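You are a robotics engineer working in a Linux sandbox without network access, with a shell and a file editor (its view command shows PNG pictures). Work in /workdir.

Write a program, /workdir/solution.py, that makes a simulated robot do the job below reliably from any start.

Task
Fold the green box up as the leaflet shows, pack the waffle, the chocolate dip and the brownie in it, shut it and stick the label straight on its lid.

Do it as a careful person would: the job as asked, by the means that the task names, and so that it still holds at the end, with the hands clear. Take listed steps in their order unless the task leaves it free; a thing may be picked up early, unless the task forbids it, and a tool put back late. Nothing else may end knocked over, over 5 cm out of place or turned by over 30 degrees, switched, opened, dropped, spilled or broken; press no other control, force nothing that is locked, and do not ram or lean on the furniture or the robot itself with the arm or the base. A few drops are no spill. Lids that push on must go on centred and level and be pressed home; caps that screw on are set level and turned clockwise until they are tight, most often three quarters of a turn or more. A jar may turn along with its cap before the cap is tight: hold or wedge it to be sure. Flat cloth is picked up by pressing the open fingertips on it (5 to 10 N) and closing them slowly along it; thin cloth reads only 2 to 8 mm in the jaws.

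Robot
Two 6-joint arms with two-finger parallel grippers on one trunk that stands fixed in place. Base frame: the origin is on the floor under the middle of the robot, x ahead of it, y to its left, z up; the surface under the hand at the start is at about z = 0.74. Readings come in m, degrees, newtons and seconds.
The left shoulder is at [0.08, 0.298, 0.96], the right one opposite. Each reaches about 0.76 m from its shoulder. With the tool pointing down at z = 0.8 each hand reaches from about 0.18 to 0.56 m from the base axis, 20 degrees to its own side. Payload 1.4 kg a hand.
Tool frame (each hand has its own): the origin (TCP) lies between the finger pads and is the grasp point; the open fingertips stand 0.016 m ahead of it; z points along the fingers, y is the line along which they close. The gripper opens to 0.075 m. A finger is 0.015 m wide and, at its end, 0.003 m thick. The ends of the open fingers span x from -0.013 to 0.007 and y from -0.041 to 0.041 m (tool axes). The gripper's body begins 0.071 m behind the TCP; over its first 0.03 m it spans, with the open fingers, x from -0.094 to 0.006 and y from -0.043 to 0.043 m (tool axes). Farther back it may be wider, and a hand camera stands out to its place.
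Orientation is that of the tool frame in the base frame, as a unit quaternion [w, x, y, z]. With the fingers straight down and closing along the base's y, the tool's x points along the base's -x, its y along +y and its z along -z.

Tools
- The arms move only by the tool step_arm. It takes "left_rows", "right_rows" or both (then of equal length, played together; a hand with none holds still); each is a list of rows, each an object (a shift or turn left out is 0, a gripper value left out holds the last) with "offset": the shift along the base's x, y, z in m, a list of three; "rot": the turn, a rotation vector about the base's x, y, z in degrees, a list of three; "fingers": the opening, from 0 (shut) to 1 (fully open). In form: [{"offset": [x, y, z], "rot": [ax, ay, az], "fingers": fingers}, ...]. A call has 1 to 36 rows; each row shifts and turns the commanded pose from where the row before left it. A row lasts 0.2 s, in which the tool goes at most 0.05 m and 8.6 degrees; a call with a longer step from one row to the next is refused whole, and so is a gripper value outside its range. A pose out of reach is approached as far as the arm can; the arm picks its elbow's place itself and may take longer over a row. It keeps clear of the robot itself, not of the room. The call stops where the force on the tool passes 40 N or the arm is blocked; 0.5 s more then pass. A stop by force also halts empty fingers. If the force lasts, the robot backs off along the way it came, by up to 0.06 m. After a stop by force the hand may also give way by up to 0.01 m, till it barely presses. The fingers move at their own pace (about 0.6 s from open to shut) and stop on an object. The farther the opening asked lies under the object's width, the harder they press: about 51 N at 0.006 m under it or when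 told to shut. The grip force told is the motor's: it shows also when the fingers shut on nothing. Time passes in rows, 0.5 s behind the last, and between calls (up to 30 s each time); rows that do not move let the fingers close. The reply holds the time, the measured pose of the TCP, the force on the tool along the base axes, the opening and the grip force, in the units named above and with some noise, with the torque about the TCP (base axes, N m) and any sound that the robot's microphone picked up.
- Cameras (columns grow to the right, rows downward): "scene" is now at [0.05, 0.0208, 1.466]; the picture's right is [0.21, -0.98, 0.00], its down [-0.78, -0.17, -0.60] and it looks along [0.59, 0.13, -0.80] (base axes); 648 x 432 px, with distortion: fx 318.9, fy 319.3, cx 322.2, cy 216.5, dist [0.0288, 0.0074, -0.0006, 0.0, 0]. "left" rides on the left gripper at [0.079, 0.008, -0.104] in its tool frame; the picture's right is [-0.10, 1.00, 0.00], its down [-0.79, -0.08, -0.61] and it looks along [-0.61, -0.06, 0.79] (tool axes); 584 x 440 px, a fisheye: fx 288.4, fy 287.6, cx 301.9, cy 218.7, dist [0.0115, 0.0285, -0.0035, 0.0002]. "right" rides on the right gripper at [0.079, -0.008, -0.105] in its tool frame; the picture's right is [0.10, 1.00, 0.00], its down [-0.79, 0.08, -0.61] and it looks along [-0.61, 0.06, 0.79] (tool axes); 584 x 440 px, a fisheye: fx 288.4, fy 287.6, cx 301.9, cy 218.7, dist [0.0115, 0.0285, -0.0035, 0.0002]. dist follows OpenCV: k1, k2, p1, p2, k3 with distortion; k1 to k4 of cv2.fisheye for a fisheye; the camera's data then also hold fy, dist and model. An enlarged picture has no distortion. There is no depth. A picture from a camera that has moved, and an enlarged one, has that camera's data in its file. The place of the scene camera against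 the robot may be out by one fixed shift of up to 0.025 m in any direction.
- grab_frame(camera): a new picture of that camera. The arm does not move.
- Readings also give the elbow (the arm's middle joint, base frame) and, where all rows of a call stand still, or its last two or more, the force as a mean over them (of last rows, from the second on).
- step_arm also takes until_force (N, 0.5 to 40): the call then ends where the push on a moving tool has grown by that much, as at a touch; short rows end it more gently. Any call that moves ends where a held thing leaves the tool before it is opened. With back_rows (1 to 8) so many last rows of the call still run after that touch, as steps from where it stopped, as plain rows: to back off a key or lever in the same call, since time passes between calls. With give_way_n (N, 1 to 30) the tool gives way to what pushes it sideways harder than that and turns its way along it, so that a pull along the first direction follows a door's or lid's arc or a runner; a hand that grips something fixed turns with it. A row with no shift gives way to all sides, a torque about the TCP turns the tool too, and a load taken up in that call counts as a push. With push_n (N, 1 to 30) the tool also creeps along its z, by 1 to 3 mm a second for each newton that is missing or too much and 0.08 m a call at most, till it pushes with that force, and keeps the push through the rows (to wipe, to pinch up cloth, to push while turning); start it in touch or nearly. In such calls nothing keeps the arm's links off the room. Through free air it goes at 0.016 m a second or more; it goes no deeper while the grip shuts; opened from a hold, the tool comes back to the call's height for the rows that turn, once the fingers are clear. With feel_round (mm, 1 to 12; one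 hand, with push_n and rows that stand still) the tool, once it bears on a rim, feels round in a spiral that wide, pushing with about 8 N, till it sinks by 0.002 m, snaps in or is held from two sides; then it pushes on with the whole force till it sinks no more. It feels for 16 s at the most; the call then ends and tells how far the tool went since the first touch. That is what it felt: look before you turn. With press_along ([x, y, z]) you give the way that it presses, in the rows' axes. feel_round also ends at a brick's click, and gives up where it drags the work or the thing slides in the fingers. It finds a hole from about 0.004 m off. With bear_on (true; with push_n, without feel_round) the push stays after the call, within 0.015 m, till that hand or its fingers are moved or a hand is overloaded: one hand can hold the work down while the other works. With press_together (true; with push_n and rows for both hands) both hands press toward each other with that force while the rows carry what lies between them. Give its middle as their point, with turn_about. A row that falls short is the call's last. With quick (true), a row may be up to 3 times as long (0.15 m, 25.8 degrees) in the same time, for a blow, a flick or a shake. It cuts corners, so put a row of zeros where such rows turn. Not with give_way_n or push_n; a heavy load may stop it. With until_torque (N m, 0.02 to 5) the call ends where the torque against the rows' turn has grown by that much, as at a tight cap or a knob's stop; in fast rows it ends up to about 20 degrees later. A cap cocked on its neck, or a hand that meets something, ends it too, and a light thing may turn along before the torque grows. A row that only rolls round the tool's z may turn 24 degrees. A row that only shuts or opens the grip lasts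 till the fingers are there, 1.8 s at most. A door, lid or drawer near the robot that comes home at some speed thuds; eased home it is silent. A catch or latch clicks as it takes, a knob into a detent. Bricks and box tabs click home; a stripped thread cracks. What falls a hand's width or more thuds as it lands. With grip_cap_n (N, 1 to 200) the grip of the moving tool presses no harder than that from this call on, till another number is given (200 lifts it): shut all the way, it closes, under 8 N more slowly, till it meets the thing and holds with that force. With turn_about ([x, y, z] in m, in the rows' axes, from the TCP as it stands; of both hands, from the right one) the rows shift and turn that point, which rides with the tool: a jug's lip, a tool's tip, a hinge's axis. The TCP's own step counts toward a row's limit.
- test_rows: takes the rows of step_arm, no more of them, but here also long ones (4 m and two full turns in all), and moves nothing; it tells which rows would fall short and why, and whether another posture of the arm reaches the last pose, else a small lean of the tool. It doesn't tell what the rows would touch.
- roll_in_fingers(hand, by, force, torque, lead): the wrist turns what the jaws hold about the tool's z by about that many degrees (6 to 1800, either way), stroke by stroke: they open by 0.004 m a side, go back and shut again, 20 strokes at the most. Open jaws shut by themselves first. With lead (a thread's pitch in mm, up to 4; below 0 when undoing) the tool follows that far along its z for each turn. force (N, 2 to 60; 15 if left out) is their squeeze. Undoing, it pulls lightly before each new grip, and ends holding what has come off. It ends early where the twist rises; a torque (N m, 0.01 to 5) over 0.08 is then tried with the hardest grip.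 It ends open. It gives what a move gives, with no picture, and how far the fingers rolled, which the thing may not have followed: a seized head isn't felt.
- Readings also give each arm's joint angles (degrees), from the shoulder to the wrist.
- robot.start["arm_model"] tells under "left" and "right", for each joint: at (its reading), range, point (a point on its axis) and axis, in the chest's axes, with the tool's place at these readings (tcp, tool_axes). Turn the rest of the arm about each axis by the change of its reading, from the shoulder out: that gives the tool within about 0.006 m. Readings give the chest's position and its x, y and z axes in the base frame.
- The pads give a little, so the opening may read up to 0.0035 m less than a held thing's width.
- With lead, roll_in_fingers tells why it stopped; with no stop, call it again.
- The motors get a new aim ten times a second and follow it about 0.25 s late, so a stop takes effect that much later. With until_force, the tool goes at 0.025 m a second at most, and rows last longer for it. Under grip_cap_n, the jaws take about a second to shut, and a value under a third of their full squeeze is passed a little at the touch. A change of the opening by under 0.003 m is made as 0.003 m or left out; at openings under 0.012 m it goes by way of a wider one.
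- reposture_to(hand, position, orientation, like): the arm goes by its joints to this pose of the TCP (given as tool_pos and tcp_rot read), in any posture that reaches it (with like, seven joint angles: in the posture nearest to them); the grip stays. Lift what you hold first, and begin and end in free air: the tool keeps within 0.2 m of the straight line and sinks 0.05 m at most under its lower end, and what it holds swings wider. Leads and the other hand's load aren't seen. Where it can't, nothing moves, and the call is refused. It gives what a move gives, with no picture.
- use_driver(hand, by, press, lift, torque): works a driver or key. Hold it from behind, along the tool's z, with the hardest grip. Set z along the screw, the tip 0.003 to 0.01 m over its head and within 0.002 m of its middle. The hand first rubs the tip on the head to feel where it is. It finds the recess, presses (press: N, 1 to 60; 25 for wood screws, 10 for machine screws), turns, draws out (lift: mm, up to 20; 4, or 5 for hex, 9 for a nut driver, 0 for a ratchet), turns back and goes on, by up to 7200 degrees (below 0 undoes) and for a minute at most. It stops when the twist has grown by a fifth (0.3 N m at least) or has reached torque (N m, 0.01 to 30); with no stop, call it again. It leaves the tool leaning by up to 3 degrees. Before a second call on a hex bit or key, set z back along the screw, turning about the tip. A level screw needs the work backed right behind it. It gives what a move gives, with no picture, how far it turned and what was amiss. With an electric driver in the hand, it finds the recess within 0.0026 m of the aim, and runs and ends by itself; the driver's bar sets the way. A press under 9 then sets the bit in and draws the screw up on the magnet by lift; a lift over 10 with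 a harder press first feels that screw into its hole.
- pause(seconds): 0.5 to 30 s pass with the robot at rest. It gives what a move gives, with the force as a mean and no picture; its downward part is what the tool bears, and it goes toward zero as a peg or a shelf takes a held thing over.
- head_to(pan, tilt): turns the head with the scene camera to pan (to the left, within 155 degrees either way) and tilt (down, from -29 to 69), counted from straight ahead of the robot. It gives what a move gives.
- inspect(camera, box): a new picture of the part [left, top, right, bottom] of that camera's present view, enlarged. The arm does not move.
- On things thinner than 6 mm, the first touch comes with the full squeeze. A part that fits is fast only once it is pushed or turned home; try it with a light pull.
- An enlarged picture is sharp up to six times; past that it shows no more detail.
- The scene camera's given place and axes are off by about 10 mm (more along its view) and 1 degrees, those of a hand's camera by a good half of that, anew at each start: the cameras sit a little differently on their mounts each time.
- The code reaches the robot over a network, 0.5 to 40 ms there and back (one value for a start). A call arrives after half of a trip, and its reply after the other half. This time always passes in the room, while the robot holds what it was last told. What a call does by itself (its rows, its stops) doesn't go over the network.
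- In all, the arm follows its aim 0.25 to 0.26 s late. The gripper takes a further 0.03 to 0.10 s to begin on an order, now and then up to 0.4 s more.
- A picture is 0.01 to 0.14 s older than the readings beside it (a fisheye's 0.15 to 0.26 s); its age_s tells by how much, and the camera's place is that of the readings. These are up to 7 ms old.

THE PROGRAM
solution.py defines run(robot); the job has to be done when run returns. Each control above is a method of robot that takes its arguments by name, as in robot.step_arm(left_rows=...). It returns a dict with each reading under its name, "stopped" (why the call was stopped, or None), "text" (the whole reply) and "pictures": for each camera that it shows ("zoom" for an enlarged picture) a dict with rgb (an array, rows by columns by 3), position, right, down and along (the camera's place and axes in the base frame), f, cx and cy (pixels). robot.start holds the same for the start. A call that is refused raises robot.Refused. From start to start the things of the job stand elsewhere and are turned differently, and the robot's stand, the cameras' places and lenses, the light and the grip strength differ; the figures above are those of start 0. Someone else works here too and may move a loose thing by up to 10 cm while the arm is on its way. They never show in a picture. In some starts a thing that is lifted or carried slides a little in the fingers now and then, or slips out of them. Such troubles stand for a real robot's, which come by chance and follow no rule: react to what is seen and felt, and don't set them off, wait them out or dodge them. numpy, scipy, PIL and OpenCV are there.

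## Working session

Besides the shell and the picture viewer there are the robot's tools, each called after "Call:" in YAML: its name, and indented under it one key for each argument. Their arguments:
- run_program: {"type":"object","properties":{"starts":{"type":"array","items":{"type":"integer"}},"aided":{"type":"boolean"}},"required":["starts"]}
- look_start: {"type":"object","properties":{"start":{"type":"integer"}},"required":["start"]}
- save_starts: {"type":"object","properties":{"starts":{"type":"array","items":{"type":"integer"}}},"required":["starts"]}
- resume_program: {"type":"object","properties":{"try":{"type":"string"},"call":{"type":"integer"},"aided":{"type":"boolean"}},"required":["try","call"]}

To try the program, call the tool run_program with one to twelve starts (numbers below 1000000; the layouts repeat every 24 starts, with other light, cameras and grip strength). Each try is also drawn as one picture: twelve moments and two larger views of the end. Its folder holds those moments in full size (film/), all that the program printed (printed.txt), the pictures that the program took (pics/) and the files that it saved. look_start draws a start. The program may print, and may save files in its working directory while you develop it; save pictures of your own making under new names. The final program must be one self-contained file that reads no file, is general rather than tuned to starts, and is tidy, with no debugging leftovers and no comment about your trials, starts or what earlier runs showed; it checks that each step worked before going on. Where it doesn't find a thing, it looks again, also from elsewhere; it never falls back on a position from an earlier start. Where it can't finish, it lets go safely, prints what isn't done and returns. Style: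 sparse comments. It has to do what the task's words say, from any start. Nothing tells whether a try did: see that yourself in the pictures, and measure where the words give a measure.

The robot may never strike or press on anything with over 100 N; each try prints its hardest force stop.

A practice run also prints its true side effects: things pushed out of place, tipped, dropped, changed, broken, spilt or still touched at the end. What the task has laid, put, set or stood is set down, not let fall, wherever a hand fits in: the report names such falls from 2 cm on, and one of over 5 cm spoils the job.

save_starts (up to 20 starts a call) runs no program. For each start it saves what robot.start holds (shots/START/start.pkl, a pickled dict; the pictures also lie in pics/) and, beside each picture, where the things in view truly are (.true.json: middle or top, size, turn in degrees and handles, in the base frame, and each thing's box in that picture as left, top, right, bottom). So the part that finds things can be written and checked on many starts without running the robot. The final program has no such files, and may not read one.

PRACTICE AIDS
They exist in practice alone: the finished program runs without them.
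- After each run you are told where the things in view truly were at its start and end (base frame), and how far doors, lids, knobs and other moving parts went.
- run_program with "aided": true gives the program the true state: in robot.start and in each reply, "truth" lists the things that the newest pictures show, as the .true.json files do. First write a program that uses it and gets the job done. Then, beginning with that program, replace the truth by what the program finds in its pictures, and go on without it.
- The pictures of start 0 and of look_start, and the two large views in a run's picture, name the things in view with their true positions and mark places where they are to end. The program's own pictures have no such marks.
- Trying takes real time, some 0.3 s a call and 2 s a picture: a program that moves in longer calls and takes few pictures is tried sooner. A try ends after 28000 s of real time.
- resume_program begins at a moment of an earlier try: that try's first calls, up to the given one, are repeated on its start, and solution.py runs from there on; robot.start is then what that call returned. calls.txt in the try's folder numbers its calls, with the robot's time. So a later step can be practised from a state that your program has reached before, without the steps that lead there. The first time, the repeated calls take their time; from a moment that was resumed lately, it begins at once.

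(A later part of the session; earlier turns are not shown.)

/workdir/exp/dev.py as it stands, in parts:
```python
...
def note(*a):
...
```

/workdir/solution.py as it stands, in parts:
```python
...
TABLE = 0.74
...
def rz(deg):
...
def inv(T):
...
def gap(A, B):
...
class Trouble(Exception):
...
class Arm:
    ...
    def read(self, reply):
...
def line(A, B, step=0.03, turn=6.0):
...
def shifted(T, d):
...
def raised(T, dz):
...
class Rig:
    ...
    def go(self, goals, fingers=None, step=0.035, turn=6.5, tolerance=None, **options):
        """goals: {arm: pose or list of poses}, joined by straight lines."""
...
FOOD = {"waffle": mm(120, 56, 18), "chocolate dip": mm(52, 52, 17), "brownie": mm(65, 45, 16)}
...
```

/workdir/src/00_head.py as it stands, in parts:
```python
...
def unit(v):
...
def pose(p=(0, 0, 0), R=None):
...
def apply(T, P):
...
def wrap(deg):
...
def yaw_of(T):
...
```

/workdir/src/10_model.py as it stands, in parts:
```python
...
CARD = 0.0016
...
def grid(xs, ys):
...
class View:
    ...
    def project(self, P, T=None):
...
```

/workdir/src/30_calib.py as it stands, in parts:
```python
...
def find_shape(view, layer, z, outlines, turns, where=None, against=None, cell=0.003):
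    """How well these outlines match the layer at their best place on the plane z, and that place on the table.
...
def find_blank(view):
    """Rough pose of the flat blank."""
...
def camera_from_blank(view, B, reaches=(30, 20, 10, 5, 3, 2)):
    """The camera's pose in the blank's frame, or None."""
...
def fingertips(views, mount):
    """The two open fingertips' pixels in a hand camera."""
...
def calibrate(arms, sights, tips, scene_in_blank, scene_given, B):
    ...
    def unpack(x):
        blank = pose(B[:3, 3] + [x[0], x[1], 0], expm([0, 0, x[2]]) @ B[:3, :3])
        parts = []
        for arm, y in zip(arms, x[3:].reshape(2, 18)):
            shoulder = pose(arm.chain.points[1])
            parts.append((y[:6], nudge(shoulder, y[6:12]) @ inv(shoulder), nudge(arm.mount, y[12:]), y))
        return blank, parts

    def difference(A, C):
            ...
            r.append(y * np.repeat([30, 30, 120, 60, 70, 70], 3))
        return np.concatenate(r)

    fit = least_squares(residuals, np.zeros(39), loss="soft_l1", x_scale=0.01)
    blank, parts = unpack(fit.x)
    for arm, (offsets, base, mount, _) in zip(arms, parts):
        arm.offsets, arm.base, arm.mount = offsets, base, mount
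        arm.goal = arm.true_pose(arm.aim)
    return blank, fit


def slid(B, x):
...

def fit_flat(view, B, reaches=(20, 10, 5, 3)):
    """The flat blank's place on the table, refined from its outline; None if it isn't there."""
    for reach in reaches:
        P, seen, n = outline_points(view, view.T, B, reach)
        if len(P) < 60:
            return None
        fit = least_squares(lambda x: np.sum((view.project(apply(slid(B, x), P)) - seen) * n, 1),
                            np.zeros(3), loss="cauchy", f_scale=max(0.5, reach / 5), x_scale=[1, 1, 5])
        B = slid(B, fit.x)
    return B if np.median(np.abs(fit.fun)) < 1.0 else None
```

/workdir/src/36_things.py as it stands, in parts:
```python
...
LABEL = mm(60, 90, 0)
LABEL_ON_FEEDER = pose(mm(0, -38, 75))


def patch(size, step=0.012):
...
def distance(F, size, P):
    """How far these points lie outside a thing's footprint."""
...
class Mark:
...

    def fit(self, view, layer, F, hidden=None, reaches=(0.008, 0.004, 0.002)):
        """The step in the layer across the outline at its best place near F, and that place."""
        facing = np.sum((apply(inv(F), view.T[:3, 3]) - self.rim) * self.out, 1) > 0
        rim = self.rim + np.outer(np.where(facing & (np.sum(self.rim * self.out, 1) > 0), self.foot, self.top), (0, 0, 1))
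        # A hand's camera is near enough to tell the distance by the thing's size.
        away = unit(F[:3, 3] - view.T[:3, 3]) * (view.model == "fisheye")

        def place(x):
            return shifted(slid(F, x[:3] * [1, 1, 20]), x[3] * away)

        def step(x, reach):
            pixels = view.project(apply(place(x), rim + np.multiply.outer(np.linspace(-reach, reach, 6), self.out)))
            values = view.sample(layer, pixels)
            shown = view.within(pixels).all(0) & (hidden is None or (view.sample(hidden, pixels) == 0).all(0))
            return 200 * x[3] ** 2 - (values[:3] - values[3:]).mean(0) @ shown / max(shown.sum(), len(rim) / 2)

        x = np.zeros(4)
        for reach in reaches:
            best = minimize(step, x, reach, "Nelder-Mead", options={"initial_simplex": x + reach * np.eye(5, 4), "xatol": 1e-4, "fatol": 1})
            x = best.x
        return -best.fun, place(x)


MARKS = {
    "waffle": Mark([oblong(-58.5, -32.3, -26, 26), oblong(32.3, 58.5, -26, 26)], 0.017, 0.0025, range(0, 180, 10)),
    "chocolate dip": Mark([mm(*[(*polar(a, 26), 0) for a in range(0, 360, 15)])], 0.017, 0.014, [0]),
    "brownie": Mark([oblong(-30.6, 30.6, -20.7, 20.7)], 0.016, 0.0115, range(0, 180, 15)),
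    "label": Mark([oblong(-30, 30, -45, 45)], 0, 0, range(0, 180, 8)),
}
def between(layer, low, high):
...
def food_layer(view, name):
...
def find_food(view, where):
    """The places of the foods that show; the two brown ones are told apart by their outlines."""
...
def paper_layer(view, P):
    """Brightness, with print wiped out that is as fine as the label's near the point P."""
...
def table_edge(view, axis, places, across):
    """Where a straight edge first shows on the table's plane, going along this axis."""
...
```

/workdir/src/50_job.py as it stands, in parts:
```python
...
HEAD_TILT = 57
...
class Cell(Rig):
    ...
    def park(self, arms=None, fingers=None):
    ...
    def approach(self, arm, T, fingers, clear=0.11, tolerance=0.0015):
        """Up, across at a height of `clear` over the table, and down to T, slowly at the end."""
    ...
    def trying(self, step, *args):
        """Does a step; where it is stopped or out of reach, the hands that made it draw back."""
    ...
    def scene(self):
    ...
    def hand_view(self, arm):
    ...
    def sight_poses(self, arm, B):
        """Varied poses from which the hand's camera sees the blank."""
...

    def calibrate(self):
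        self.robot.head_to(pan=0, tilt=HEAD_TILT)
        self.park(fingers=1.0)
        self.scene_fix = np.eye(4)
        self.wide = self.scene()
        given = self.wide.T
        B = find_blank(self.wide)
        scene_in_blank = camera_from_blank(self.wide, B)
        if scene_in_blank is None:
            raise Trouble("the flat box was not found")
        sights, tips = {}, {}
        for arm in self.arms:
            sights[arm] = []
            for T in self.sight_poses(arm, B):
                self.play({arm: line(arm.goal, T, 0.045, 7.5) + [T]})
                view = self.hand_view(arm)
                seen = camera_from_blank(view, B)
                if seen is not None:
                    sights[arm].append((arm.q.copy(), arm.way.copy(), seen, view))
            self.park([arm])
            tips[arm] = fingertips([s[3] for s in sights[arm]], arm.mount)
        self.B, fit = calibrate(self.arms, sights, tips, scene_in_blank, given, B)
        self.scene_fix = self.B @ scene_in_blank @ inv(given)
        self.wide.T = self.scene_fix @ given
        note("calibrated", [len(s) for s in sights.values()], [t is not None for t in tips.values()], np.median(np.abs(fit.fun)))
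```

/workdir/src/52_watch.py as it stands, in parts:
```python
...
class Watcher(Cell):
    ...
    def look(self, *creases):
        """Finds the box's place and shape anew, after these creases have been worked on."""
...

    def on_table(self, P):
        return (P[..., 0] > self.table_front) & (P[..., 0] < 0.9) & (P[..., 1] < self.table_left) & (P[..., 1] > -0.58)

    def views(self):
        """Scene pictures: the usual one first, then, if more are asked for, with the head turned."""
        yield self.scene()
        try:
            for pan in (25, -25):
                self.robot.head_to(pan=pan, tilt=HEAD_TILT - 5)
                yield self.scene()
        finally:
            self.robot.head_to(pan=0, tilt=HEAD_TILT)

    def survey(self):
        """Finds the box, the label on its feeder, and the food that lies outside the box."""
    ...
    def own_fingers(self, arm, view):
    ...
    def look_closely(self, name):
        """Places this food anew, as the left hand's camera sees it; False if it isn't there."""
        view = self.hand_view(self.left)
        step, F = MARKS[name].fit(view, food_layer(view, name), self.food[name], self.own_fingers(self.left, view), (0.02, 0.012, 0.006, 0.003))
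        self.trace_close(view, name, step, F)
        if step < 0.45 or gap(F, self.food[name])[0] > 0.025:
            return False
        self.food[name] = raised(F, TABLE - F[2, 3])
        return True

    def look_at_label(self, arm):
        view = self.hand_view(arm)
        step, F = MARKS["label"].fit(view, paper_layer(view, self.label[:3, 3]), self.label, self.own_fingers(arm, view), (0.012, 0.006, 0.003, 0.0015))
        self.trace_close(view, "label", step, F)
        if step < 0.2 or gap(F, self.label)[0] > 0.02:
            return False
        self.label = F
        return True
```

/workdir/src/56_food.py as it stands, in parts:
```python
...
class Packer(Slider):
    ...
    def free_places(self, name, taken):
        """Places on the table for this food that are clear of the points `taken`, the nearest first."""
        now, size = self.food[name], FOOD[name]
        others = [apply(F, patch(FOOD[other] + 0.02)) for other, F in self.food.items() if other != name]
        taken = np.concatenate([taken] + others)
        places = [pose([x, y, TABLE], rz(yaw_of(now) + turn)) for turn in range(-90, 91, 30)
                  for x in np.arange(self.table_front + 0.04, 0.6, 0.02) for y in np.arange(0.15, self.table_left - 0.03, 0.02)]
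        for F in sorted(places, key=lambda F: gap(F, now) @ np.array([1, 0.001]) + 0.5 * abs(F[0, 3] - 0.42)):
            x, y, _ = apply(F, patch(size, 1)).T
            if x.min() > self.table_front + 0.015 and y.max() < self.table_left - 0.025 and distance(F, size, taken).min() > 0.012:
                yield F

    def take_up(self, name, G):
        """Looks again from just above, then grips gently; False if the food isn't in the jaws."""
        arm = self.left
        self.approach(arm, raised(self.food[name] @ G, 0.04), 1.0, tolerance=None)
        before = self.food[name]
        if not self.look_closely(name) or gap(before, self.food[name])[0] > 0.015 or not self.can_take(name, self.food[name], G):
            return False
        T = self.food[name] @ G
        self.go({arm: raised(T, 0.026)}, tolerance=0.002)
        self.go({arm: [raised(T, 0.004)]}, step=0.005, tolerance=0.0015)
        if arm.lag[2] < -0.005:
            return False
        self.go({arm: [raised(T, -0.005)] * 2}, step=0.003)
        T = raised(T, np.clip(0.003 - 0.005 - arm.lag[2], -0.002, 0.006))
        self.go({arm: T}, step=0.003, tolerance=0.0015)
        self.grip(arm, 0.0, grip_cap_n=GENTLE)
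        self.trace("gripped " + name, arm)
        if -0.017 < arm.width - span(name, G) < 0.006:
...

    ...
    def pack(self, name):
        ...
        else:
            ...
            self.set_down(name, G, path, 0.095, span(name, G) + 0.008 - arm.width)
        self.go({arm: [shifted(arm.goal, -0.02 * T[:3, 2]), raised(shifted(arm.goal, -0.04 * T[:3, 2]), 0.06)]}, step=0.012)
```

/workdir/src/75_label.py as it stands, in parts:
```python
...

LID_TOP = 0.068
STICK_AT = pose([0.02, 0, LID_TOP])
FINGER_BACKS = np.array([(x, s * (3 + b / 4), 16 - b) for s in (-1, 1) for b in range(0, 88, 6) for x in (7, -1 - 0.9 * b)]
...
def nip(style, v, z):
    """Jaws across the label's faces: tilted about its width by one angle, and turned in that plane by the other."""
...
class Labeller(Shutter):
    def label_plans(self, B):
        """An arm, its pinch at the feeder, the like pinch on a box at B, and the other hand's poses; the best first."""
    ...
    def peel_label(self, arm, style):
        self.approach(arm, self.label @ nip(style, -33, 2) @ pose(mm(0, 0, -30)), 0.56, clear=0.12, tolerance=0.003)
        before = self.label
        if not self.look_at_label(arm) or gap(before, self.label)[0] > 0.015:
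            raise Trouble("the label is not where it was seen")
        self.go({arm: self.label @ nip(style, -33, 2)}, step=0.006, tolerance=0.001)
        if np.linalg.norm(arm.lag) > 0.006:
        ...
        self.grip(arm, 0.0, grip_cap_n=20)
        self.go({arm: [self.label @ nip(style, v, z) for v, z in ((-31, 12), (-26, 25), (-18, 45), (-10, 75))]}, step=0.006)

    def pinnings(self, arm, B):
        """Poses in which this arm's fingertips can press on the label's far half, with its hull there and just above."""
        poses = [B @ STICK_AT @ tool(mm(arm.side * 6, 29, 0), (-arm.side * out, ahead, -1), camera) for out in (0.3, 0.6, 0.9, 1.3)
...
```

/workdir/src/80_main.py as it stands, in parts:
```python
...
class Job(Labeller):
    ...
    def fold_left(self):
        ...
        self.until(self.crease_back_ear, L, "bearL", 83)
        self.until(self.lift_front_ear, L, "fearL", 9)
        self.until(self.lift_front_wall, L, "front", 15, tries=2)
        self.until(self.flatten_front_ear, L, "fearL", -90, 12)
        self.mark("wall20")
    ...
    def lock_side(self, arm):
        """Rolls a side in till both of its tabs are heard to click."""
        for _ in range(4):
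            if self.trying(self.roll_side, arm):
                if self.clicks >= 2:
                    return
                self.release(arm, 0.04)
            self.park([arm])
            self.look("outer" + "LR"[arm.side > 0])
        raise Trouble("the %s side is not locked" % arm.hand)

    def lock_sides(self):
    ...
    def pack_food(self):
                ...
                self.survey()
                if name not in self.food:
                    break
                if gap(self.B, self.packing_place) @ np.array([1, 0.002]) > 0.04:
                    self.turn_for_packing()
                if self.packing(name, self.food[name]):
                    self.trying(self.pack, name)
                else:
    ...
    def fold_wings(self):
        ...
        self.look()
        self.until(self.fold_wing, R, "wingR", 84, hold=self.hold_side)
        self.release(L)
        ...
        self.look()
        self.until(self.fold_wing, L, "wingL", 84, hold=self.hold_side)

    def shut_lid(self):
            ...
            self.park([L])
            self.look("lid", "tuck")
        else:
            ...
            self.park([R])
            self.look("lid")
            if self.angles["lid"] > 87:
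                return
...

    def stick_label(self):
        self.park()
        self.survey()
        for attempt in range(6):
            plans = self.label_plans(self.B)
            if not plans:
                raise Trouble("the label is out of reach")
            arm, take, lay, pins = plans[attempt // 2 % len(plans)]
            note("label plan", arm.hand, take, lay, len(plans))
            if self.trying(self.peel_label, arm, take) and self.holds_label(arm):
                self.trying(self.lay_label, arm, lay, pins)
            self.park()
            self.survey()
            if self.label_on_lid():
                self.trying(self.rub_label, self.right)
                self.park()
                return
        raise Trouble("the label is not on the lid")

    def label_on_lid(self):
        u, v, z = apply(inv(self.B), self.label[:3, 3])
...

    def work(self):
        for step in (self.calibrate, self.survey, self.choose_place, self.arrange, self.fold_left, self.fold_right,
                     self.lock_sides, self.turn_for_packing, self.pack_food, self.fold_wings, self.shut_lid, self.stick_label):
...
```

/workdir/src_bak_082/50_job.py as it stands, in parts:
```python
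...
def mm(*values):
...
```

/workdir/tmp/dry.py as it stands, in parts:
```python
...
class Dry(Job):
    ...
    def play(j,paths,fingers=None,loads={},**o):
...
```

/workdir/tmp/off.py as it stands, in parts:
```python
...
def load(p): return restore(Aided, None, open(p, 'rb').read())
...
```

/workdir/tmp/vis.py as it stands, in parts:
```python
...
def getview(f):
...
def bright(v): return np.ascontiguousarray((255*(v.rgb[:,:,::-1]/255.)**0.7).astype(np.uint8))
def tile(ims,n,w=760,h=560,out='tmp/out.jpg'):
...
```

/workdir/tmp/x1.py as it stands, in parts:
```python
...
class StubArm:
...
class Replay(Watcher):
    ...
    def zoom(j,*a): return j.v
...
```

```bash
cd /workdir && sed -n '/^def raised/,$p' src/20_arm.py; sed -n 44,80p src/10_model.py
```

```text
def raised(T, dz):
    return shifted(T, [0, 0, dz])


def lifted(T, clear):
    """T, raised till all of the hand is this high over the table."""
    return raised(T, max(0.0, TABLE + clear - apply(T, HAND)[:, 2].min()))


SHORTFALL = re.compile(r"(left|right) hand out of reach.*?\(row (\d+):.*?short by ([\d.]+) m and ([\d.]+) deg")


def as_row(A, B, fingers):
    row = {"offset": (B[:3, 3] - A[:3, 3]).tolist(), "rot": np.degrees(logm(B[:3, :3] @ A[:3, :3].T)).tolist()}
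    return row if fingers is None else {**row, "fingers": float(fingers)}


class Rig:
    """The robot: plays paths of true tool poses on either or both arms."""

    def __init__(self, robot):
        self.robot = robot
        self.left, self.right = self.arms = [Arm(robot.start, hand) for hand in HANDS]
        self.reply = robot.start
        self.clicks = 0

    def other(self, arm):
        return self.right if arm is self.left else self.left

    def apart(self, joints):
        """The room between the two arms, with these joints for either."""
        left, right = (arm.balls(joints.get(arm, arm.aim)) for arm in self.arms)
        return (np.linalg.norm(left[:, None] - right, axis=-1) - BALLS[:, 4, None] - BALLS[:, 4]).min()

    def take(self, reply):
        self.reply = reply
        self.clicks += sum(row.count("click") for row in reply["text"].splitlines() if row.startswith("heard"))
        for arm in self.arms:
            arm.read(reply)

    def send(self, commands, skips=8, **options):
        """commands: {arm: [(commanded pose, fingers), ...]}, all equally long. Rows that fall short are skipped."""
        tracks = {arm: [(arm.told, None)] for arm in commands}
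        for stage in zip(*commands.values()):
            gaps = [gap(track[-1][0], T) for track, (T, _) in zip(tracks.values(), stage)]
            n = int(max(max(1, np.ceil(d / 0.049), np.ceil(a / 8.4)) for d, a in gaps))
            for track, (T, fingers) in zip(tracks.values(), stage):
                track += [(blend(track[-1][0], T, (i + 1) / n), fingers) for i in range(n)]
        total = len(track) - 1
        count = min(total, 36)
        self.take(self.robot.step_arm(**{arm.hand + "_rows": [as_row(A, *b) for (A, _), b in zip(track, track[1:count + 1])]
                                         for arm, track in tracks.items()}, **options))
        if "left the tool" in (self.reply["stopped"] or "") and skips:
            row = min(int(re.search(r"row (\d+)", self.reply["stopped"] + " row 1")[1]), total)
            rest = {arm: tracks[arm][row:] if arm in tracks else [(arm.told, None)] * (total + 1 - row) for arm in self.arms}
            for arm in self.arms:
                arm.told = read_pose(self.reply, arm.hand)
            return self.send(rest, skips - 1, **options)
        if self.reply["stopped"]:
            why, holding = self.reply["stopped"], {arm: (arm.goal, 0.8 * arm.load) for arm in self.arms if arm not in commands}
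            for arm in self.arms:
                arm.restart(self.reply)
            for arm, (T, load) in holding.items():
                if load.any():
                    self.play({arm: [T] * 3}, loads={arm: load})
            raise Stopped(why)
        short = {hand: (int(row), 1000 * float(d) + float(a)) for hand, row, d, a in SHORTFALL.findall(self.reply["text"])}
        count = min([count] + [row for row, _ in short.values()])
        for arm, track in tracks.items():
            before, arm.told = track[count - 1][0], track[count][0]
            if arm.hand in short:
                arm.told = blend(arm.told, before, min(1.0, short[arm.hand][1] / (gap(before, arm.told) @ np.array([1000, 1]) + 0.01)))
        if short and not skips:
            for arm in commands:
                arm.restart(self.reply)
                arm.told = tracks[arm][count - 1][0]
            raise Stopped("the arms can't follow a path")
        if count < total:
            self.send({arm: track[count + 1:] for arm, track in tracks.items()}, skips - bool(short), **options)

    def play(self, paths, fingers=None, loads={}, ease=2.0, **options):
        """paths: {arm: [true poses]}, one pose a row; the shorter one waits at its end. Loads change evenly."""
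        n = max(len(p) for p in paths.values())
        commands, before = {}, [dict(vars(arm)) for arm in self.arms]
        for arm in {*paths, *loads}:
            path = list(paths.get(arm, [arm.goal]))
            path += path[-1:] * (n - len(path))
            f = fingers.get(arm) if isinstance(fingers, dict) else fingers if arm in paths else None
            forces = np.linspace(arm.load, np.asarray(loads.get(arm, arm.load), float), n + 1)[1:]
            try:
                steps = [arm.step_to(T, load, ease) for T, load in zip(path, forces)]
            except Trouble:
                for each, state in zip(self.arms, before):
                    vars(each).update(state)
                raise
            commands[arm] = list(zip(steps, f if np.ndim(f) else [f] * n))
        self.send(commands, **options)

    def bear(self, loads, rows=4):
        self.play({arm: [arm.goal] * rows for arm in loads}, loads=loads)

    def settle(self, arms, tolerance=0.001, tries=4):
        for _ in range(tries):
            late = [arm for arm in arms if gap(arm.T, arm.goal)[0] > tolerance]
            if not late:
                break
            self.send({arm: [(arm.correct(), None)] * 2 for arm in late})

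    def insist(self, arm, tolerance, newtons, tries=6):
        """Pushes harder, up to this force, till the fingertips are at their goal; False if they don't get there."""
        for _ in range(tries):
            if np.linalg.norm(arm.lag) < tolerance:
                break
            J = arm.chain.jacobian(arm.q)[1][:3]
            load = arm.load + 0.6 * np.linalg.solve(J * SOFTNESS @ J.T, arm.lag)
            self.bear({arm: load * min(1.0, newtons / np.linalg.norm(load))}, 2)
        return np.linalg.norm(arm.lag) < tolerance

    def go(self, goals, fingers=None, step=0.035, turn=6.5, tolerance=None, **options):
        """goals: {arm: pose or list of poses}, joined by straight lines."""
        paths = {arm: through(arm.goal, g if isinstance(g, list) else [g], step, turn) for arm, g in goals.items()}
        self.play(paths, fingers, **options)
        if tolerance:
            self.settle(list(goals), tolerance)

    def grip(self, arm, fingers, **options):
        for _ in range(3):
            before = arm.width
            self.send({arm: [(arm.told, fingers)] * 3}, **options)
            if abs(arm.width - before) < 0.002 or abs(arm.width - fingers * OPEN) < 0.004:
                break

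def panel_poses(T, angles):
    """With its back wall half raised, the box may have rocked back till the lid lies on the table."""
    poses = {}
    if angles.get("rocked"):
        T = T @ hinge(*PANELS["back"][1:3], -np.radians(angles["back"]))
    for name, (parent, point, axis, _) in PANELS.items():
        poses[name] = T if parent is None else poses[parent] @ hinge(point, axis, np.radians(angles.get(name, 0.0)))
    return poses


def inside(outline, P):
    x, y = P[:, 0, None], P[:, 1, None]
    a, b = outline, np.roll(outline, -1, 0)
    dy = np.where(b[:, 1] == a[:, 1], 1e-12, b[:, 1] - a[:, 1])
    crossing = ((a[:, 1] > y) != (b[:, 1] > y)) & (x < a[:, 0] + (y - a[:, 1]) * (b[:, 0] - a[:, 0]) / dy)
    return crossing.sum(1) % 2 == 1


def edge_samples(step=0.005):
    """Points along every panel's outline: place, direction, panel, and whether it is a cut edge."""
    points, tangents, owners = [], [], []
    for k, (_, _, _, outline) in enumerate(PANELS.values()):
        for a, b in zip(outline, np.roll(outline, -1, 0)):
            n = int(round(np.linalg.norm(b - a) / step))
            for i in range(n):
                points.append(a + (b - a) * (i + 0.5) / n)
                tangents.append(unit(b - a))
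                owners.append(k)
    points, tangents = np.array(points), np.array(tangents)
    outward = np.cross(tangents, [0, 0, 1.0])
    cut = ~np.any([inside(p[3], points + 0.001 * outward) for p in PANELS.values()], 0)
    open_edge = ~np.any([inside(p[3], points + 0.006 * outward) for p in PANELS.values()], 0)
    return points, tangents, outward, np.array(owners), cut, open_edge


EDGE_POINT, EDGE_ALONG, EDGE_OUT, EDGE_OWNER, EDGE_CUT, EDGE_OPEN = edge_samples()
```

```bash
cd /workdir && python3 - <<'E'
import re
def sub(f,a,b,n=1):
    s=open(f).read(); assert s.count(a)>=1,(f,a); open(f,'w').write(s.replace(a,b) if n==0 else s.replace(a,b,n))
# calibration
s=open('src/50_job.py').read(); i=s.index("    def calibrate(self):")
s=s[:i]+'''    def sights_of_blank(self, arm, B):
        sights = []
        for T in self.sight_poses(arm, B):
            self.play({arm: line(arm.goal, T, 0.045, 7.5) + [T]})
            view = self.hand_view(arm)
            seen = camera_from_blank(view, B)
            if seen is not None:
                sights.append((arm.q.copy(), arm.way.copy(), seen, view))
        self.park([arm])
        return sights

    def calibrate(self):
        """Uses the flat blank as a target for all three cameras; it has to lie still till they have all seen it."""
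        self.park(fingers=1.0)
        for self.pan in (0, 0, 12, -12):
            self.robot.head_to(pan=self.pan, tilt=HEAD_TILT)
            self.wide = self.scene()
            B = find_blank(self.wide)
            scene_in_blank = camera_from_blank(self.wide, B)
            if scene_in_blank is None:
                continue
            sights = {arm: self.sights_of_blank(arm, B) for arm in self.arms}
            note("sights", [len(s) for s in sights.values()])
            if min(map(len, sights.values())) >= 4 and gap(B, find_blank(self.scene())) @ np.array([1, 0.002]) < 0.016:
                break
        else:
            raise Trouble("the flat box was not found")
        tips = {arm: fingertips([s[3] for s in sights[arm]], arm.mount) for arm in self.arms}
        self.B = calibrate(self.arms, sights, tips, scene_in_blank, self.wide.T, B)
        self.correct_scene(self.B @ scene_in_blank @ inv(self.wide.T))

    def correct_scene(self, T):
        self.scene_fix, self.wide.T = T @ self.scene_fix, T @ self.wide.T
'''
open('src/50_job.py','w').write(s)
sub('src/30_calib.py',"    return blank, fit\n","    return blank\n")
s=open('src/30_calib.py').read(); s=s[:s.index("\n\ndef fit_flat")]; open('src/30_calib.py','w').write(s)
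sub('src/52_watch.py','''            self.robot.head_to(pan=0, tilt=HEAD_TILT)
''','''            self.robot.head_to(pan=self.pan, tilt=HEAD_TILT)
''')
sub('src/52_watch.py','''    def on_table(self, P):''','''    def get_bearings(self):
        self.calibrate()
        B = self.B
        self.look()
        if gap(B, self.B)[0] < 0.006:
            self.correct_scene(B @ inv(self.B))
            self.B = B
        self.table_front = table_edge(self.wide, 0, np.arange(0.45, 0.15, -0.003), np.arange(-0.4, 0.5, 0.01))
        self.table_left = table_edge(self.wide, 1, np.arange(0.45, 0.8, 0.003), np.arange(0.4, 0.75, 0.01))
        note("table", self.table_front, self.table_left)

    def on_table(self, P):''')
sub('src/52_watch.py','''        step, F = MARKS[name].fit(view, food_layer(view, name), self.food[name], self.own_fingers(self.left, view), (0.02, 0.012, 0.006, 0.003))
''','''        step, F = MARKS[name].fit(view, food_layer(view, name), self.food[name], self.own_fingers(self.left, view))
''')
sub('src/52_watch.py','''        step, F = MARKS["label"].fit(view, paper_layer(view, self.label[:3, 3]), self.label, self.own_fingers(arm, view), (0.012, 0.006, 0.003, 0.0015))
''','''        step, F = MARKS["label"].fit(view, paper_layer(view, self.label[:3, 3]), self.label, self.own_fingers(arm, view))
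''')
sub('src/52_watch.py','''        if step < 0.2 or gap(F, self.label)[0] > 0.02:
            return False
        self.label = F
        return True
''','''        if step < 0.25 or gap(F, self.label)[0] > 0.025:
            return False
        self.label = F
        return True

    def look_at_top(self, half):
        """An enlarged picture of the box from its rim down, and a test for points that lie well within its walls."""
        view = self.zoom(apply(self.B, mm(*product((-130, 130), (-80, 80), (0, 70)))))
        return view, lambda P: distance(self.B, 2 * half, P) < 0

    def food_in_box(self):
        view, where = self.look_at_top(mm(80, 45))
        food = find_food(view, where)
        self.trace_top(view, food)
        return food

    def label_on_lid(self):
        view, where = self.look_at_top(mm(85, 50))
        mark, layer = MARKS["label"], between(view.greenness, 0.2, 0.08)
        match, F = find_shape(view, layer, self.B[2, 3] + LID_TOP, mark.patches, yaw_of(self.B) + np.arange(-90, 90, 5), where)
        if match > 0.6:
            self.label = mark.fit(view, layer, raised(F, CARD + LID_TOP))[1]
        self.trace_top(view, {"label": self.label, "match": match})
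        return match > 0.6
''')
sub('src/75_label.py',"LID_TOP = 0.068\n","")
sub('src/36_things.py',"LABEL_ON_FEEDER = pose(mm(0, -38, 75))\n","LABEL_ON_FEEDER = pose(mm(0, -38, 75))\nLID_TOP = 0.068\n")
sub('src/36_things.py','''    def fit(self, view, layer, F, hidden=None, reaches=(0.008, 0.004, 0.002)):''','''    def fit(self, view, layer, F, hidden=None):''')
sub('src/36_things.py','''        away = unit(F[:3, 3] - view.T[:3, 3]) * (view.model == "fisheye")
''','''        near = view.model == "fisheye"
        away = unit(F[:3, 3] - view.T[:3, 3]) * near
''')
sub('src/36_things.py','''            return 200 * x[3] ** 2 - (values''','''            return x ** 2 @ [50, 50, 400, 200] - (values''')
sub('src/36_things.py','''        x = np.zeros(4)
        for reach in reaches:
''','''        shifts = np.arange(-0.018, 0.02, 0.006) if near else [0]
        x = min(np.array(list(product(shifts, shifts, [0.0], [0.0]))), key=lambda x: step(x, 0.012))
        for reach in (0.008, 0.004, 0.002):
''')
# food
sub('src/56_food.py','''        before = self.food[name]
        if not self.look_closely(name) or gap(before, self.food[name])[0] > 0.015 or not''','''        if not self.look_closely(name) or not''')
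sub('src/56_food.py',"np.arange(0.15, self.table_left - 0.03, 0.02)]","np.arange(0.15, 0.56, 0.02)]")
sub('src/56_food.py','''        self.go({arm: [shifted(arm.goal, -0.02 * T[:3, 2])''','''        self.packed.add(name)
        self.go({arm: [shifted(arm.goal, -0.02 * T[:3, 2])''')
# label
sub('src/75_label.py','''        self.approach(arm, self.label @ nip(style, -33, 2) @ pose(mm(0, 0, -30)), 0.56, clear=0.12, tolerance=0.003)
        before = self.label
        if not self.look_at_label(arm) or gap(before, self.label)[0] > 0.015:
            raise Trouble("the label is not where it was seen")
''','''        ready = nip(style, -33, 2) @ pose(mm(0, 0, -30))
        self.approach(arm, raised(self.label @ ready, 0.05), 0.56, clear=0.12, tolerance=None)
        if not self.look_at_label(arm) and self.attempt % 2 == 0:
            raise Trouble("the label is not where it was seen")
        self.go({arm: self.label @ ready}, step=0.012, tolerance=0.003)
''')
sub('src/75_label.py','''(-18, 45), (-10, 75))]}, step=0.006)
''','''(-18, 45), (-10, 75))]}, step=0.006)
        if self.look_at_label(arm):
            raise Trouble("the label has stayed on the feeder")
''')
# main
f='src/80_main.py'
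sub(f,'"fearL", 9)','"fearL", 12)'); sub(f,'-90, 12)','-90, 15)')
sub(f,'''                if self.clicks >= 2:
                    return
''','''                if self.clicks >= 2:
                    return self.note_locked(c)
''')
sub(f,'''        for _ in range(4):
            if self.trying(self.roll_side, arm):''','''        c = "LR"[arm.side > 0]
        for _ in range(4):
            if self.trying(self.roll_side, arm):''')
sub(f,'''            self.look("outer" + "LR"[arm.side > 0])
        raise Trouble("the %s side is not locked" % arm.hand)
''','''            self.look("outer%s top%s inner%s" % (c, c, c))
        raise Trouble("the %s side is not locked" % arm.hand)

    def note_locked(self, c):
        self.locked |= {name + c for name in ("outer", "top", "inner", "fear", "bear")}
        if {"outerL", "outerR"} <= self.locked:
            self.locked |= {"front", "back"}
        self.angles.update(dict.fromkeys(self.locked, 90.0), rocked=False)
''')
sub(f,'self.look("lid", "tuck")','self.look("lid")',0)
sub(f,'"wingR", 84,','"wingR", 87,'); sub(f,'"wingL", 84,','"wingL", 87,'); sub(f,'self.angles["lid"] > 87','self.angles["lid"] > 88')
sub(f,'''                if name not in self.food:
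                    break
''','''                if name not in self.food:
                    if name not in self.packed | {*self.food_in_box()}:
                        continue
                    self.packed.add(name)
                    break
''')
s=open(f).read(); i=s.index("    def stick_label"); k=s.index("    def work")
s=s[:i]+'''    def stick_label(self):
        self.park()
        for self.attempt in range(6):
            self.survey()
            plans = self.label_plans(self.B)
            if not plans:
                raise Trouble("the label is out of reach")
            arm, take, lay, pins = plans[self.attempt // 2 % len(plans)]
            note("label plan", arm.hand, take, lay, len(plans))
            if self.trying(self.peel_label, arm, take):
                self.trying(self.lay_label, arm, lay, pins)
            self.park()
            self.look()
            if self.label_on_lid():
                self.trying(self.rub_label, self.right)
                self.park()
                return
        raise Trouble("the label is not on the lid")

'''+s[k:].replace("self.calibrate,","self.get_bearings,")
open(f,'w').write(s)
E
grep -n "fit_flat\|table_left" src/*.py | head; cat tmp/x1.py | head -40
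```

```text
src/52_watch.py:57:        self.table_left = table_edge(self.wide, 1, np.arange(0.45, 0.8, 0.003), np.arange(0.4, 0.75, 0.01))
src/52_watch.py:58:        note("table", self.table_front, self.table_left)
src/52_watch.py:61:        return (P[..., 0] > self.table_front) & (P[..., 0] < 0.9) & (P[..., 1] < self.table_left) & (P[..., 1] > -0.58)
src/56_food.py:56:            if x.min() > self.table_front + 0.015 and y.max() < self.table_left - 0.025 and distance(F, size, taken).min() > 0.012:
# replay recorded looks through Watcher.sight
exec(open('/workdir/tmp/vis.py').read())
import time
class StubArm:
    def __init__(a,T,w,P): a.T,a.width,a.q=T,w,None; a.chain=a; a.P=P
    def frames(a,q): return a.T,a.P,None
class Replay(Watcher):
    def __init__(j): j.locked=set(); j.angles=dict.fromkeys(CREASES,0.0)
    def zoom(j,*a): return j.v
    def trace_sight(j,v,g,B,A,there,missing): j.last=(B,A,there,missing)
def track(run,verbose):
    j=Replay(); out=[]; fix=np.eye(4)
    for f in sorted(glob.glob('runs/%s/v*.pkl'%run)):
        v,d=getview(f)
        if not d['tag'].startswith('look'): continue
        j.v=v; j.B=d['before'][0]; j.arms=[StubArm(*a) for a in d['arms']]; At=d['angles']; Bt=d['B']; fresh={n for k,n in NAMES.items() if k in d['truth']}
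        if max(At.values())<3: j.B=slid(Bt,[.002,.002,.01])
        for c in 'RL':
            if At['outer'+c]>86 and At['inner'+c]>80 and 'outer'+c not in j.locked:
                new={n for n in CREASES if UPRIGHT[n] and (n[-1]==c or len(j.locked))}; j.locked|=new; j.angles.update(dict.fromkeys(new,90.0))
        names=[n for n in d['tag'].split()[1:] if n!='tuck' and n not in j.locked]; t=time.time()
        ok=j.sight([g for n in names for g in MOVES_WITH.get(n,[n])]); B,A,there,missing=j.last
        e=np.r_[(B[:2,3]-Bt[:2,3])*1000,wrap(yaw_of(B)-yaw_of(Bt))]
        out.append(dict(f=f,tag=d['tag'],e=e,A=A,At=At,B=B,fresh=fresh,t=time.time()-t,there=there,missing=missing,ok=ok,seen='green box' in d['truth'],locked=set(j.locked)))
        if verbose: print(os.path.basename(f)[1:4],d['tag'][5:],np.round(e,1),' '.join('%s %.0f/%.0f%s'%(n,A[n],At[n],'' if n in fresh else '?') for n in CREASES if (abs(A[n]-At[n])>2.5 and n not in j.locked) or n in d['tag']),'%.0f/%.0f'%(there,missing),'' if ok else 'BAD',flush=True)
    return out
def draw(v,s,B,A,tag=''):
    i,m,l,_=s.edges(B,A); p=m[:,:2]; lo=np.maximum(p.min(0)-25,0).astype(int); hi=(p.max(0)+25).astype(int); Z=2
    im=cv2.resize(bright(v),None,fx=Z,fy=Z,interpolation=cv2.INTER_CUBIC)
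    for q in s.points: im[min(int(q[1]*Z+1),im.shape[0]-1),min(int(q[0]*Z+1),im.shape[1]-1)]=(0,255,255)
    for q,c in zip(m,EDGE_CUT[i]): cv2.line(im,tuple((q[:2]*Z+1).astype(int)),tuple(((q[:2]+2*q[2:])*Z+1).astype(int)),(0,0,255) if c else (255,0,255),1)
    im=np.ascontiguousarray(im[lo[1]*Z:hi[1]*Z,lo[0]*Z:hi[0]*Z]); cv2.putText(im,tag,(5,25),0,0.7,(255,255,0),2); return im
if 'NOMAIN' not in globals():
    for r in sys.argv[1:]: pickle.dump(track(r,len(sys.argv)==2),open('tmp/track_%s.pkl'%r,'wb'))
```

```bash
cd /workdir && cat > tmp/x7.py <<'E'
NOMAIN=1
exec(open('/workdir/tmp/x1.py').read())
j=Replay(); j.trace_close=lambda v,n,s,F:setattr(j,'r',(s,F)); j.trace_top=lambda v,x:setattr(j,'r',x)
mode=sys.argv[1]
for r in sorted(glob.glob('runs/07[89]*')+glob.glob('runs/08*')):
  Ft=None; out=[]; fs=sorted(glob.glob(r+'/v*.pkl'))
  for f in fs:
    d=pickle.load(open(f,'rb')); tag=d['tag']
    if mode=='label' and tag in('close label','held label'):
      v,d=getview(f); arms=[StubArm(*x) for x in d['arms']]; arm=min(arms,key=lambda a:gap(a.T,v.T)[0]); j.hand_view=lambda a:v
      if tag=='close label': t=d['known']['label']; Ft=d['toff']@pose(t['centre'],rz(t['yaw']))
      j.label=slid(Ft,[-.003,.003,-.02]); ok=j.look_at_label(arm); s,F=j.r
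      out.append('%s %s %.2f %s h%.0f'%(tag[0],int(ok),s,np.round((F[:3,3]-Ft[:3,3])*1000).astype(int),(v.T[2,3]-.815)*1000))
    if mode=='food' and tag.startswith('close') and tag!='close label':
      v,d=getview(f); j.left=StubArm(*d['arms'][0]); j.hand_view=lambda a:v; n=tag[6:]
      t=d['known'][n]; Ft=d['toff']@pose([*t['centre'][:2],TABLE],rz(t['yaw'])); Ft[2,3]=TABLE; j.food={n:slid(Ft,[-.003,.003,-.03])}; ok=j.look_closely(n); s,F=j.r
      out.append('%s%s %.2f %.0f'%(n[0],'' if ok else ' NO',s,gap(F,Ft)[0]*1000))
    if mode=='box' and (tag=='look wingL' or (tag=='survey' and d['angles']['outerL']>85 and d['angles']['lid']<30)):
      v,d=getview(f); j.v=v; j.B=d['B']; got=j.food_in_box()
      true={n for n in FOOD if distance(j.B,mm(200,120),apply(d['toff'],[d['known'][n]['centre']]))[0]<0}
      out.append('%s:%s/%s'%(tag[0],''.join(sorted(n[0] for n in got)),''.join(sorted(n[0] for n in true))))
    if mode=='lid' and d['angles']['lid']>85 and tag in('survey','look lid'):
      v,d=getview(f); j.v=v; j.B=d['B']; j.label=np.eye(4); ok=j.label_on_lid(); t=d['known']['label']; Ft=d['toff']@pose(t['centre'],rz(t['yaw']))
      out.append('%s %.2f '%(tag[0],j.r['match'])+('%s %.1f'%(np.round((j.label[:3,3]-Ft[:3,3])*1000),wrap(yaw_of(j.label)-yaw_of(Ft))) if ok else ''))
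  if out: print(r[5:],' | '.join(out))
E
export OMP_NUM_THREADS=1; (python3 tmp/x7.py label; python3 tmp/x7.py lid) > tmp/a.txt 2>&1 & (python3 tmp/x7.py food;  python3 tmp/x7.py box) > tmp/b.txt 2>&1; wait; cat tmp/a.txt tmp/b.txt | cut -c1-220
```

```text
079_start13 c 1 0.40 [-6 10  0] h63
079_start16 c 0 0.03 [-20  -3   0] h0
079_start19 c 1 0.45 [-4  1  6] h90
079_start6 c 0 -0.02 [-4 22  0] h-25
080_start28 c 1 0.60 [-9 -1 -7] h96 | h 0 0.28 [  4 -37   5] h146
080_start30 c 0 -0.02 [-3 35  0] h-29 | c 0 -0.04 [ 2 39  0] h-29 | c 0 0.04 [-14  49   0] h10 | c 0 0.04 [-15  38   0] h10 | c 1 0.29 [-10   9  -1] h49 | c 1 0.28 [-10   8  -2] h48 | h 1 0.51 [-5  2  2] h100
080_start37 c 1 0.88 [-4  3  0] h113 | h 0 0.22 [ 21 -19   1] h169
081_start40 c 1 0.71 [-3  1  2] h149 | h 0 0.09 [-22  44   1] h201
081_start45 c 1 0.99 [-9 -3  5] h111 | c 1 0.99 [-9 -3  5] h113 | c 1 0.72 [-9 -3  6] h83 | h 0 0.20 [ 26 -10   0] h137
081_start62 c 0 0.01 [ 9 20  0] h-16 | h 0 -0.02 [-16  35   2] h42
079_start13 l 0.15  | s 0.15  | s 0.81 [ 0.  2. -0.] 0.4
079_start16 l 0.16  | s 0.15  | s 0.16 
079_start19 l 0.20  | s 0.19  | s 0.19 
079_start6 l 0.16  | s 0.15  | s 0.90 [0. 0. 1.] 0.2
080_start28 l 0.16  | s 0.15  | s 0.92 [-1. -1.  1.] 0.0 | s 0.92 [-1. -1.  1.] 0.0
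080_start30 l 0.18  | s 0.16  | s 0.16  | s 0.16  | s 0.16  | s 0.16  | s 0.16  | s 0.16  | s 0.16 
080_start37 l 0.16  | s 0.16  | s 0.64 [  0.   1. -11.] 1.1
081_start40 l 0.15  | s 0.15  | s 0.71 [2. 1. 1.] -0.2
081_start45 l 0.17  | s 0.15  | s 0.15  | s 0.15  | s 0.92 [-3. -0.  1.] 0.2 | s 0.92 [-3. -0.  1.] 0.2
081_start62 l 0.17  | s 0.16  | s 0.94 [3. 0. 1.] 0.3 | s 0.94 [ 3. -0.  1.] 0.3
078_start0 w 0.80 5 | w 0.77 4 | w NO 0.28 9 | w NO 0.29 8 | w NO 0.28 8 | w NO 0.29 7 | w 0.72 5
078_start13 c 0.86 8 | w 0.71 8 | b 0.75 13
078_start19 c 0.91 5 | w 0.71 2
078_start2 c 0.89 4 | b 0.73 16 | w 0.45 11 | w 0.76 6
078_start9 w 0.73 6
079_start0 w 0.79 4
079_start13 c 0.85 7 | w 0.72 7 | b 0.74 12 | w 0.66 8 | c 0.80 6 | b 0.79 8 | b 0.78 11 | b 0.77 8
079_start16 w 0.71 6 | c 0.77 7 | b 0.80 5
079_start19 c 0.91 4 | w 0.67 6 | w 0.75 6 | c 0.82 4 | b 0.83 3
079_start2 c 0.89 4 | b 0.81 9 | w 0.51 5 | w 0.77 5
079_start3 c 0.89 7 | w 0.68 6 | w 0.74 7
079_start6 w 0.78 5 | c 0.77 5 | c 0.78 5 | b 0.81 8 | b 0.83 7 | b 0.80 9
079_start9 w 0.74 6
080_start25 c 0.83 7 | b 0.86 12
080_start28 c 0.70 9 | c 0.82 4 | b 0.86 6 | w 0.70 9 | c 0.81 4 | b 0.80 3
080_start29 w 0.79 5
080_start30 w 0.74 8 | c 0.79 9 | b 0.79 11
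080_start37 c 0.81 6 | w 0.73 6 | b 0.73 9 | w 0.73 6 | c 0.83 8 | w 0.70 6 | c 0.83 7 | b 0.77 8 | b 0.83 8
080_start38 w 0.60 6
080_start47 b 0.83 5 | b 0.83 6 | w 0.56 9 | w 0.79 7 | w 0.80 7 | c 0.83 5 | b 0.80 6
081_start27 c 0.88 6 | w 0.64 3 | w 0.73 5
081_start32 b 0.89 2 | w 0.66 1
081_start35 c 0.84 6
081_start40 w 0.73 7 | w 0.72 8 | c 0.84 5 | b 0.86 4
081_start45 w 0.76 8 | w 0.79 4 | c 0.70 14 | b 0.82 5
081_start49 c 0.71 7 | b 0.66 5 | b 0.78 3
081_start53 w 0.80 5 | w 0.79 4 | c 0.77 5 | b 0.84 5
081_start55 c 0.88 6 | b 0.79 9 | w 0.49 5 | w 0.77 5 | w 0.76 4 | w 0.55 2 | w 0.61 6 | c 0.80 5
081_start62 w 0.65 3 | w 0.67 14 | c 0.80 5 | b 0.79 5
078_start0 s:/ | s:/ | s:/ | s:/ | s:/ | s:/
079_start13 s:/ | s:w/w | s:w/w | s:w/cw | s:w/cw | s:w/cw | s:w/cw | s:bw/bcw | l:bw/bcw | l:bw/bcw
079_start16 s:/ | s:w/w | s:w/w | s:w/cw | s:w/cw | s:bw/bcw | l:bcw/bcw | l:bcw/bcw
079_start19 s:/ | s:w/w | s:w/w | s:w/cw | s:w/cw | s:bw/bcw | l:bw/bcw | l:bw/bcw
079_start6 s:/ | s:w/w | s:w/w | s:w/w | s:w/cw | s:w/cw | s:w/cw | s:w/cw | s:bw/bcw | l:bcw/bcw | l:bcw/bcw
080_start28 s:/ | s:w/w | s:w/w | s:w/cw | s:w/cw | s:bw/bcw | l:bw/bcw | l:bw/bcw
080_start30 s:/ | s:w/w | s:w/w | s:w/cw | s:w/cw | s:bw/bcw | l:bw/bcw | l:bw/bcw
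080_start37 s:/ | s:w/w | s:w/w | s:w/cw | s:w/cw | s:w/cw | s:bcw/bcw | l:bcw/bcw | l:bcw/bcw
080_start47 s:/ | s:w/w | s:w/w | s:w/cw | s:w/cw | s:bcw/bcw | l:bcw/bcw | l:bcw/bcw | s:b/bcw
081_start40 s:/ | s:w/w | s:w/w | s:w/cw | s:w/cw | s:bw/bcw | l:bw/bcw | l:bw/bcw
081_start45 s:/ | s:w/w | s:w/w | s:cw/cw | s:cw/cw | s:bcw/bcw | l:bcw/bcw | l:bcw/bcw
081_start53 s:/ | s:w/w | s:w/w | s:cw/cw | s:cw/cw | s:bcw/bcw | l:bcw/bcw | l:bcw/bcw
081_start55 s:/ | s:/ | s:/ | s:w/w | s:w/w | s:cw/cw
081_start62 s:/ | s:w/w | s:w/w | s:w/cw | s:w/cw | s:bcw/bcw | l:bw/bcw | l:bw/bcw
```

```bash
cd /workdir && cat > tmp/x8.py <<'E'
NOMAIN=1
exec(open('/workdir/tmp/x1.py').read())
ims=[]
for r in sys.argv[1:]:
  for f in sorted(glob.glob('runs/%s/v*.pkl'%r)):
    d=pickle.load(open(f,'rb'))
    if d['tag']=='look wingL':
        v,d=getview(f); B=d['B']; P=apply(B,grid(np.arange(-.11,.11,.0007),np.arange(.075,-.075,-.0007))+[0,0,.017]); n=len(np.arange(-.11,.11,.0007))
        p=v.project(P).reshape(n,-1,2).transpose(1,0,2).astype(np.float32); im=cv2.remap(bright(v),p[...,0],p[...,1],cv2.INTER_LINEAR)
        g=cv2.remap(between(v.greenness,.15,.03).astype(np.float32),p[...,0],p[...,1],cv2.INTER_LINEAR)
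        ims+=[im,cv2.cvtColor(np.uint8(g*255),cv2.COLOR_GRAY2BGR)]; break
tile(ims,4,315,215)
E
OMP_NUM_THREADS=1 python3 tmp/x8.py 079_start13 079_start19 080_start28 080_start30 081_start40 081_start62
```

```text
(no output)
```

View /workdir/tmp/out.jpg

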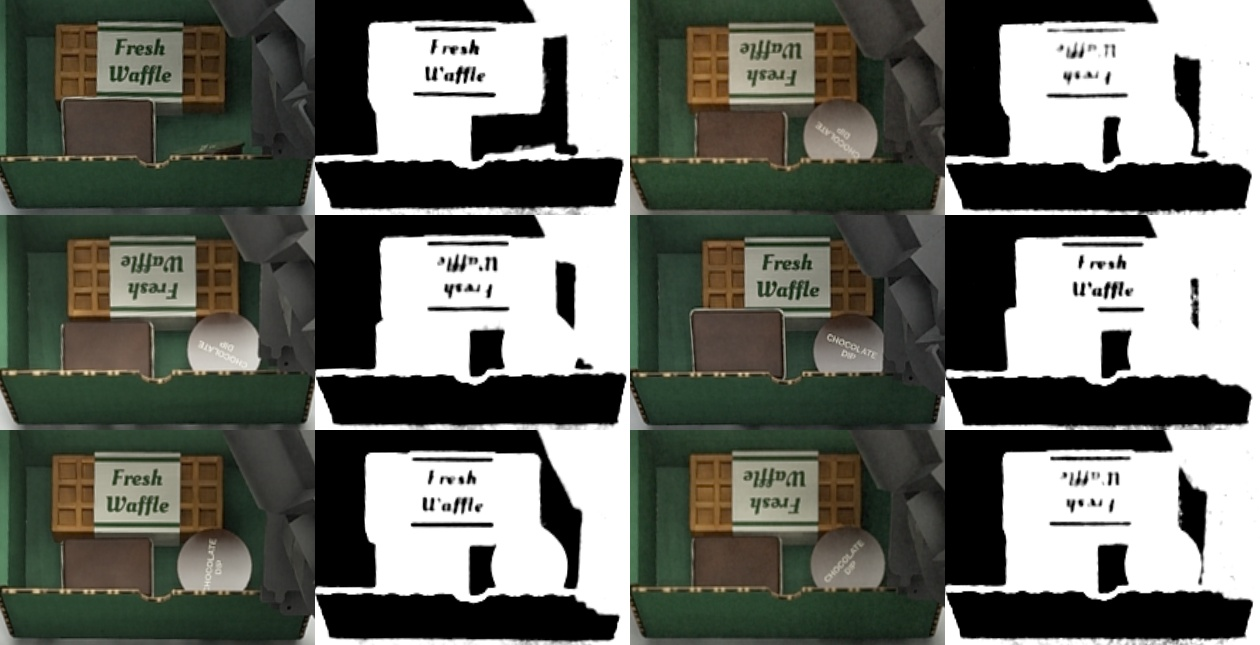

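```bash
cd /workdir && python3 - <<'E'
import pickle,glob
for f in sorted(glob.glob('runs/078_start0/v*.pkl')):
    d=pickle.load(open(f,'rb'))
    if d['tag']=='close waffle': print(f,d['known']['waffle']['centre'],d['known']['waffle']['tilt'],d['known']['waffle']['call'])
E
```

```text
runs/078_start0/v044_002.pkl [0.457, 0.403, 0.749] 0 44
runs/078_start0/v350_031.pkl [0.465, 0.427, 0.749] 0 350
runs/078_start0/v384_033.pkl [0.493, 0.053, 0.783] 36 384
runs/078_start0/v396_035.pkl [0.493, 0.053, 0.782] 36 396
runs/078_start0/v408_037.pkl [0.493, 0.053, 0.782] 36 408
runs/078_start0/v420_039.pkl [0.493, 0.054, 0.782] 35 420
runs/078_start0/v431_041.pkl [0.523, 0.307, 0.749] 0 431
```

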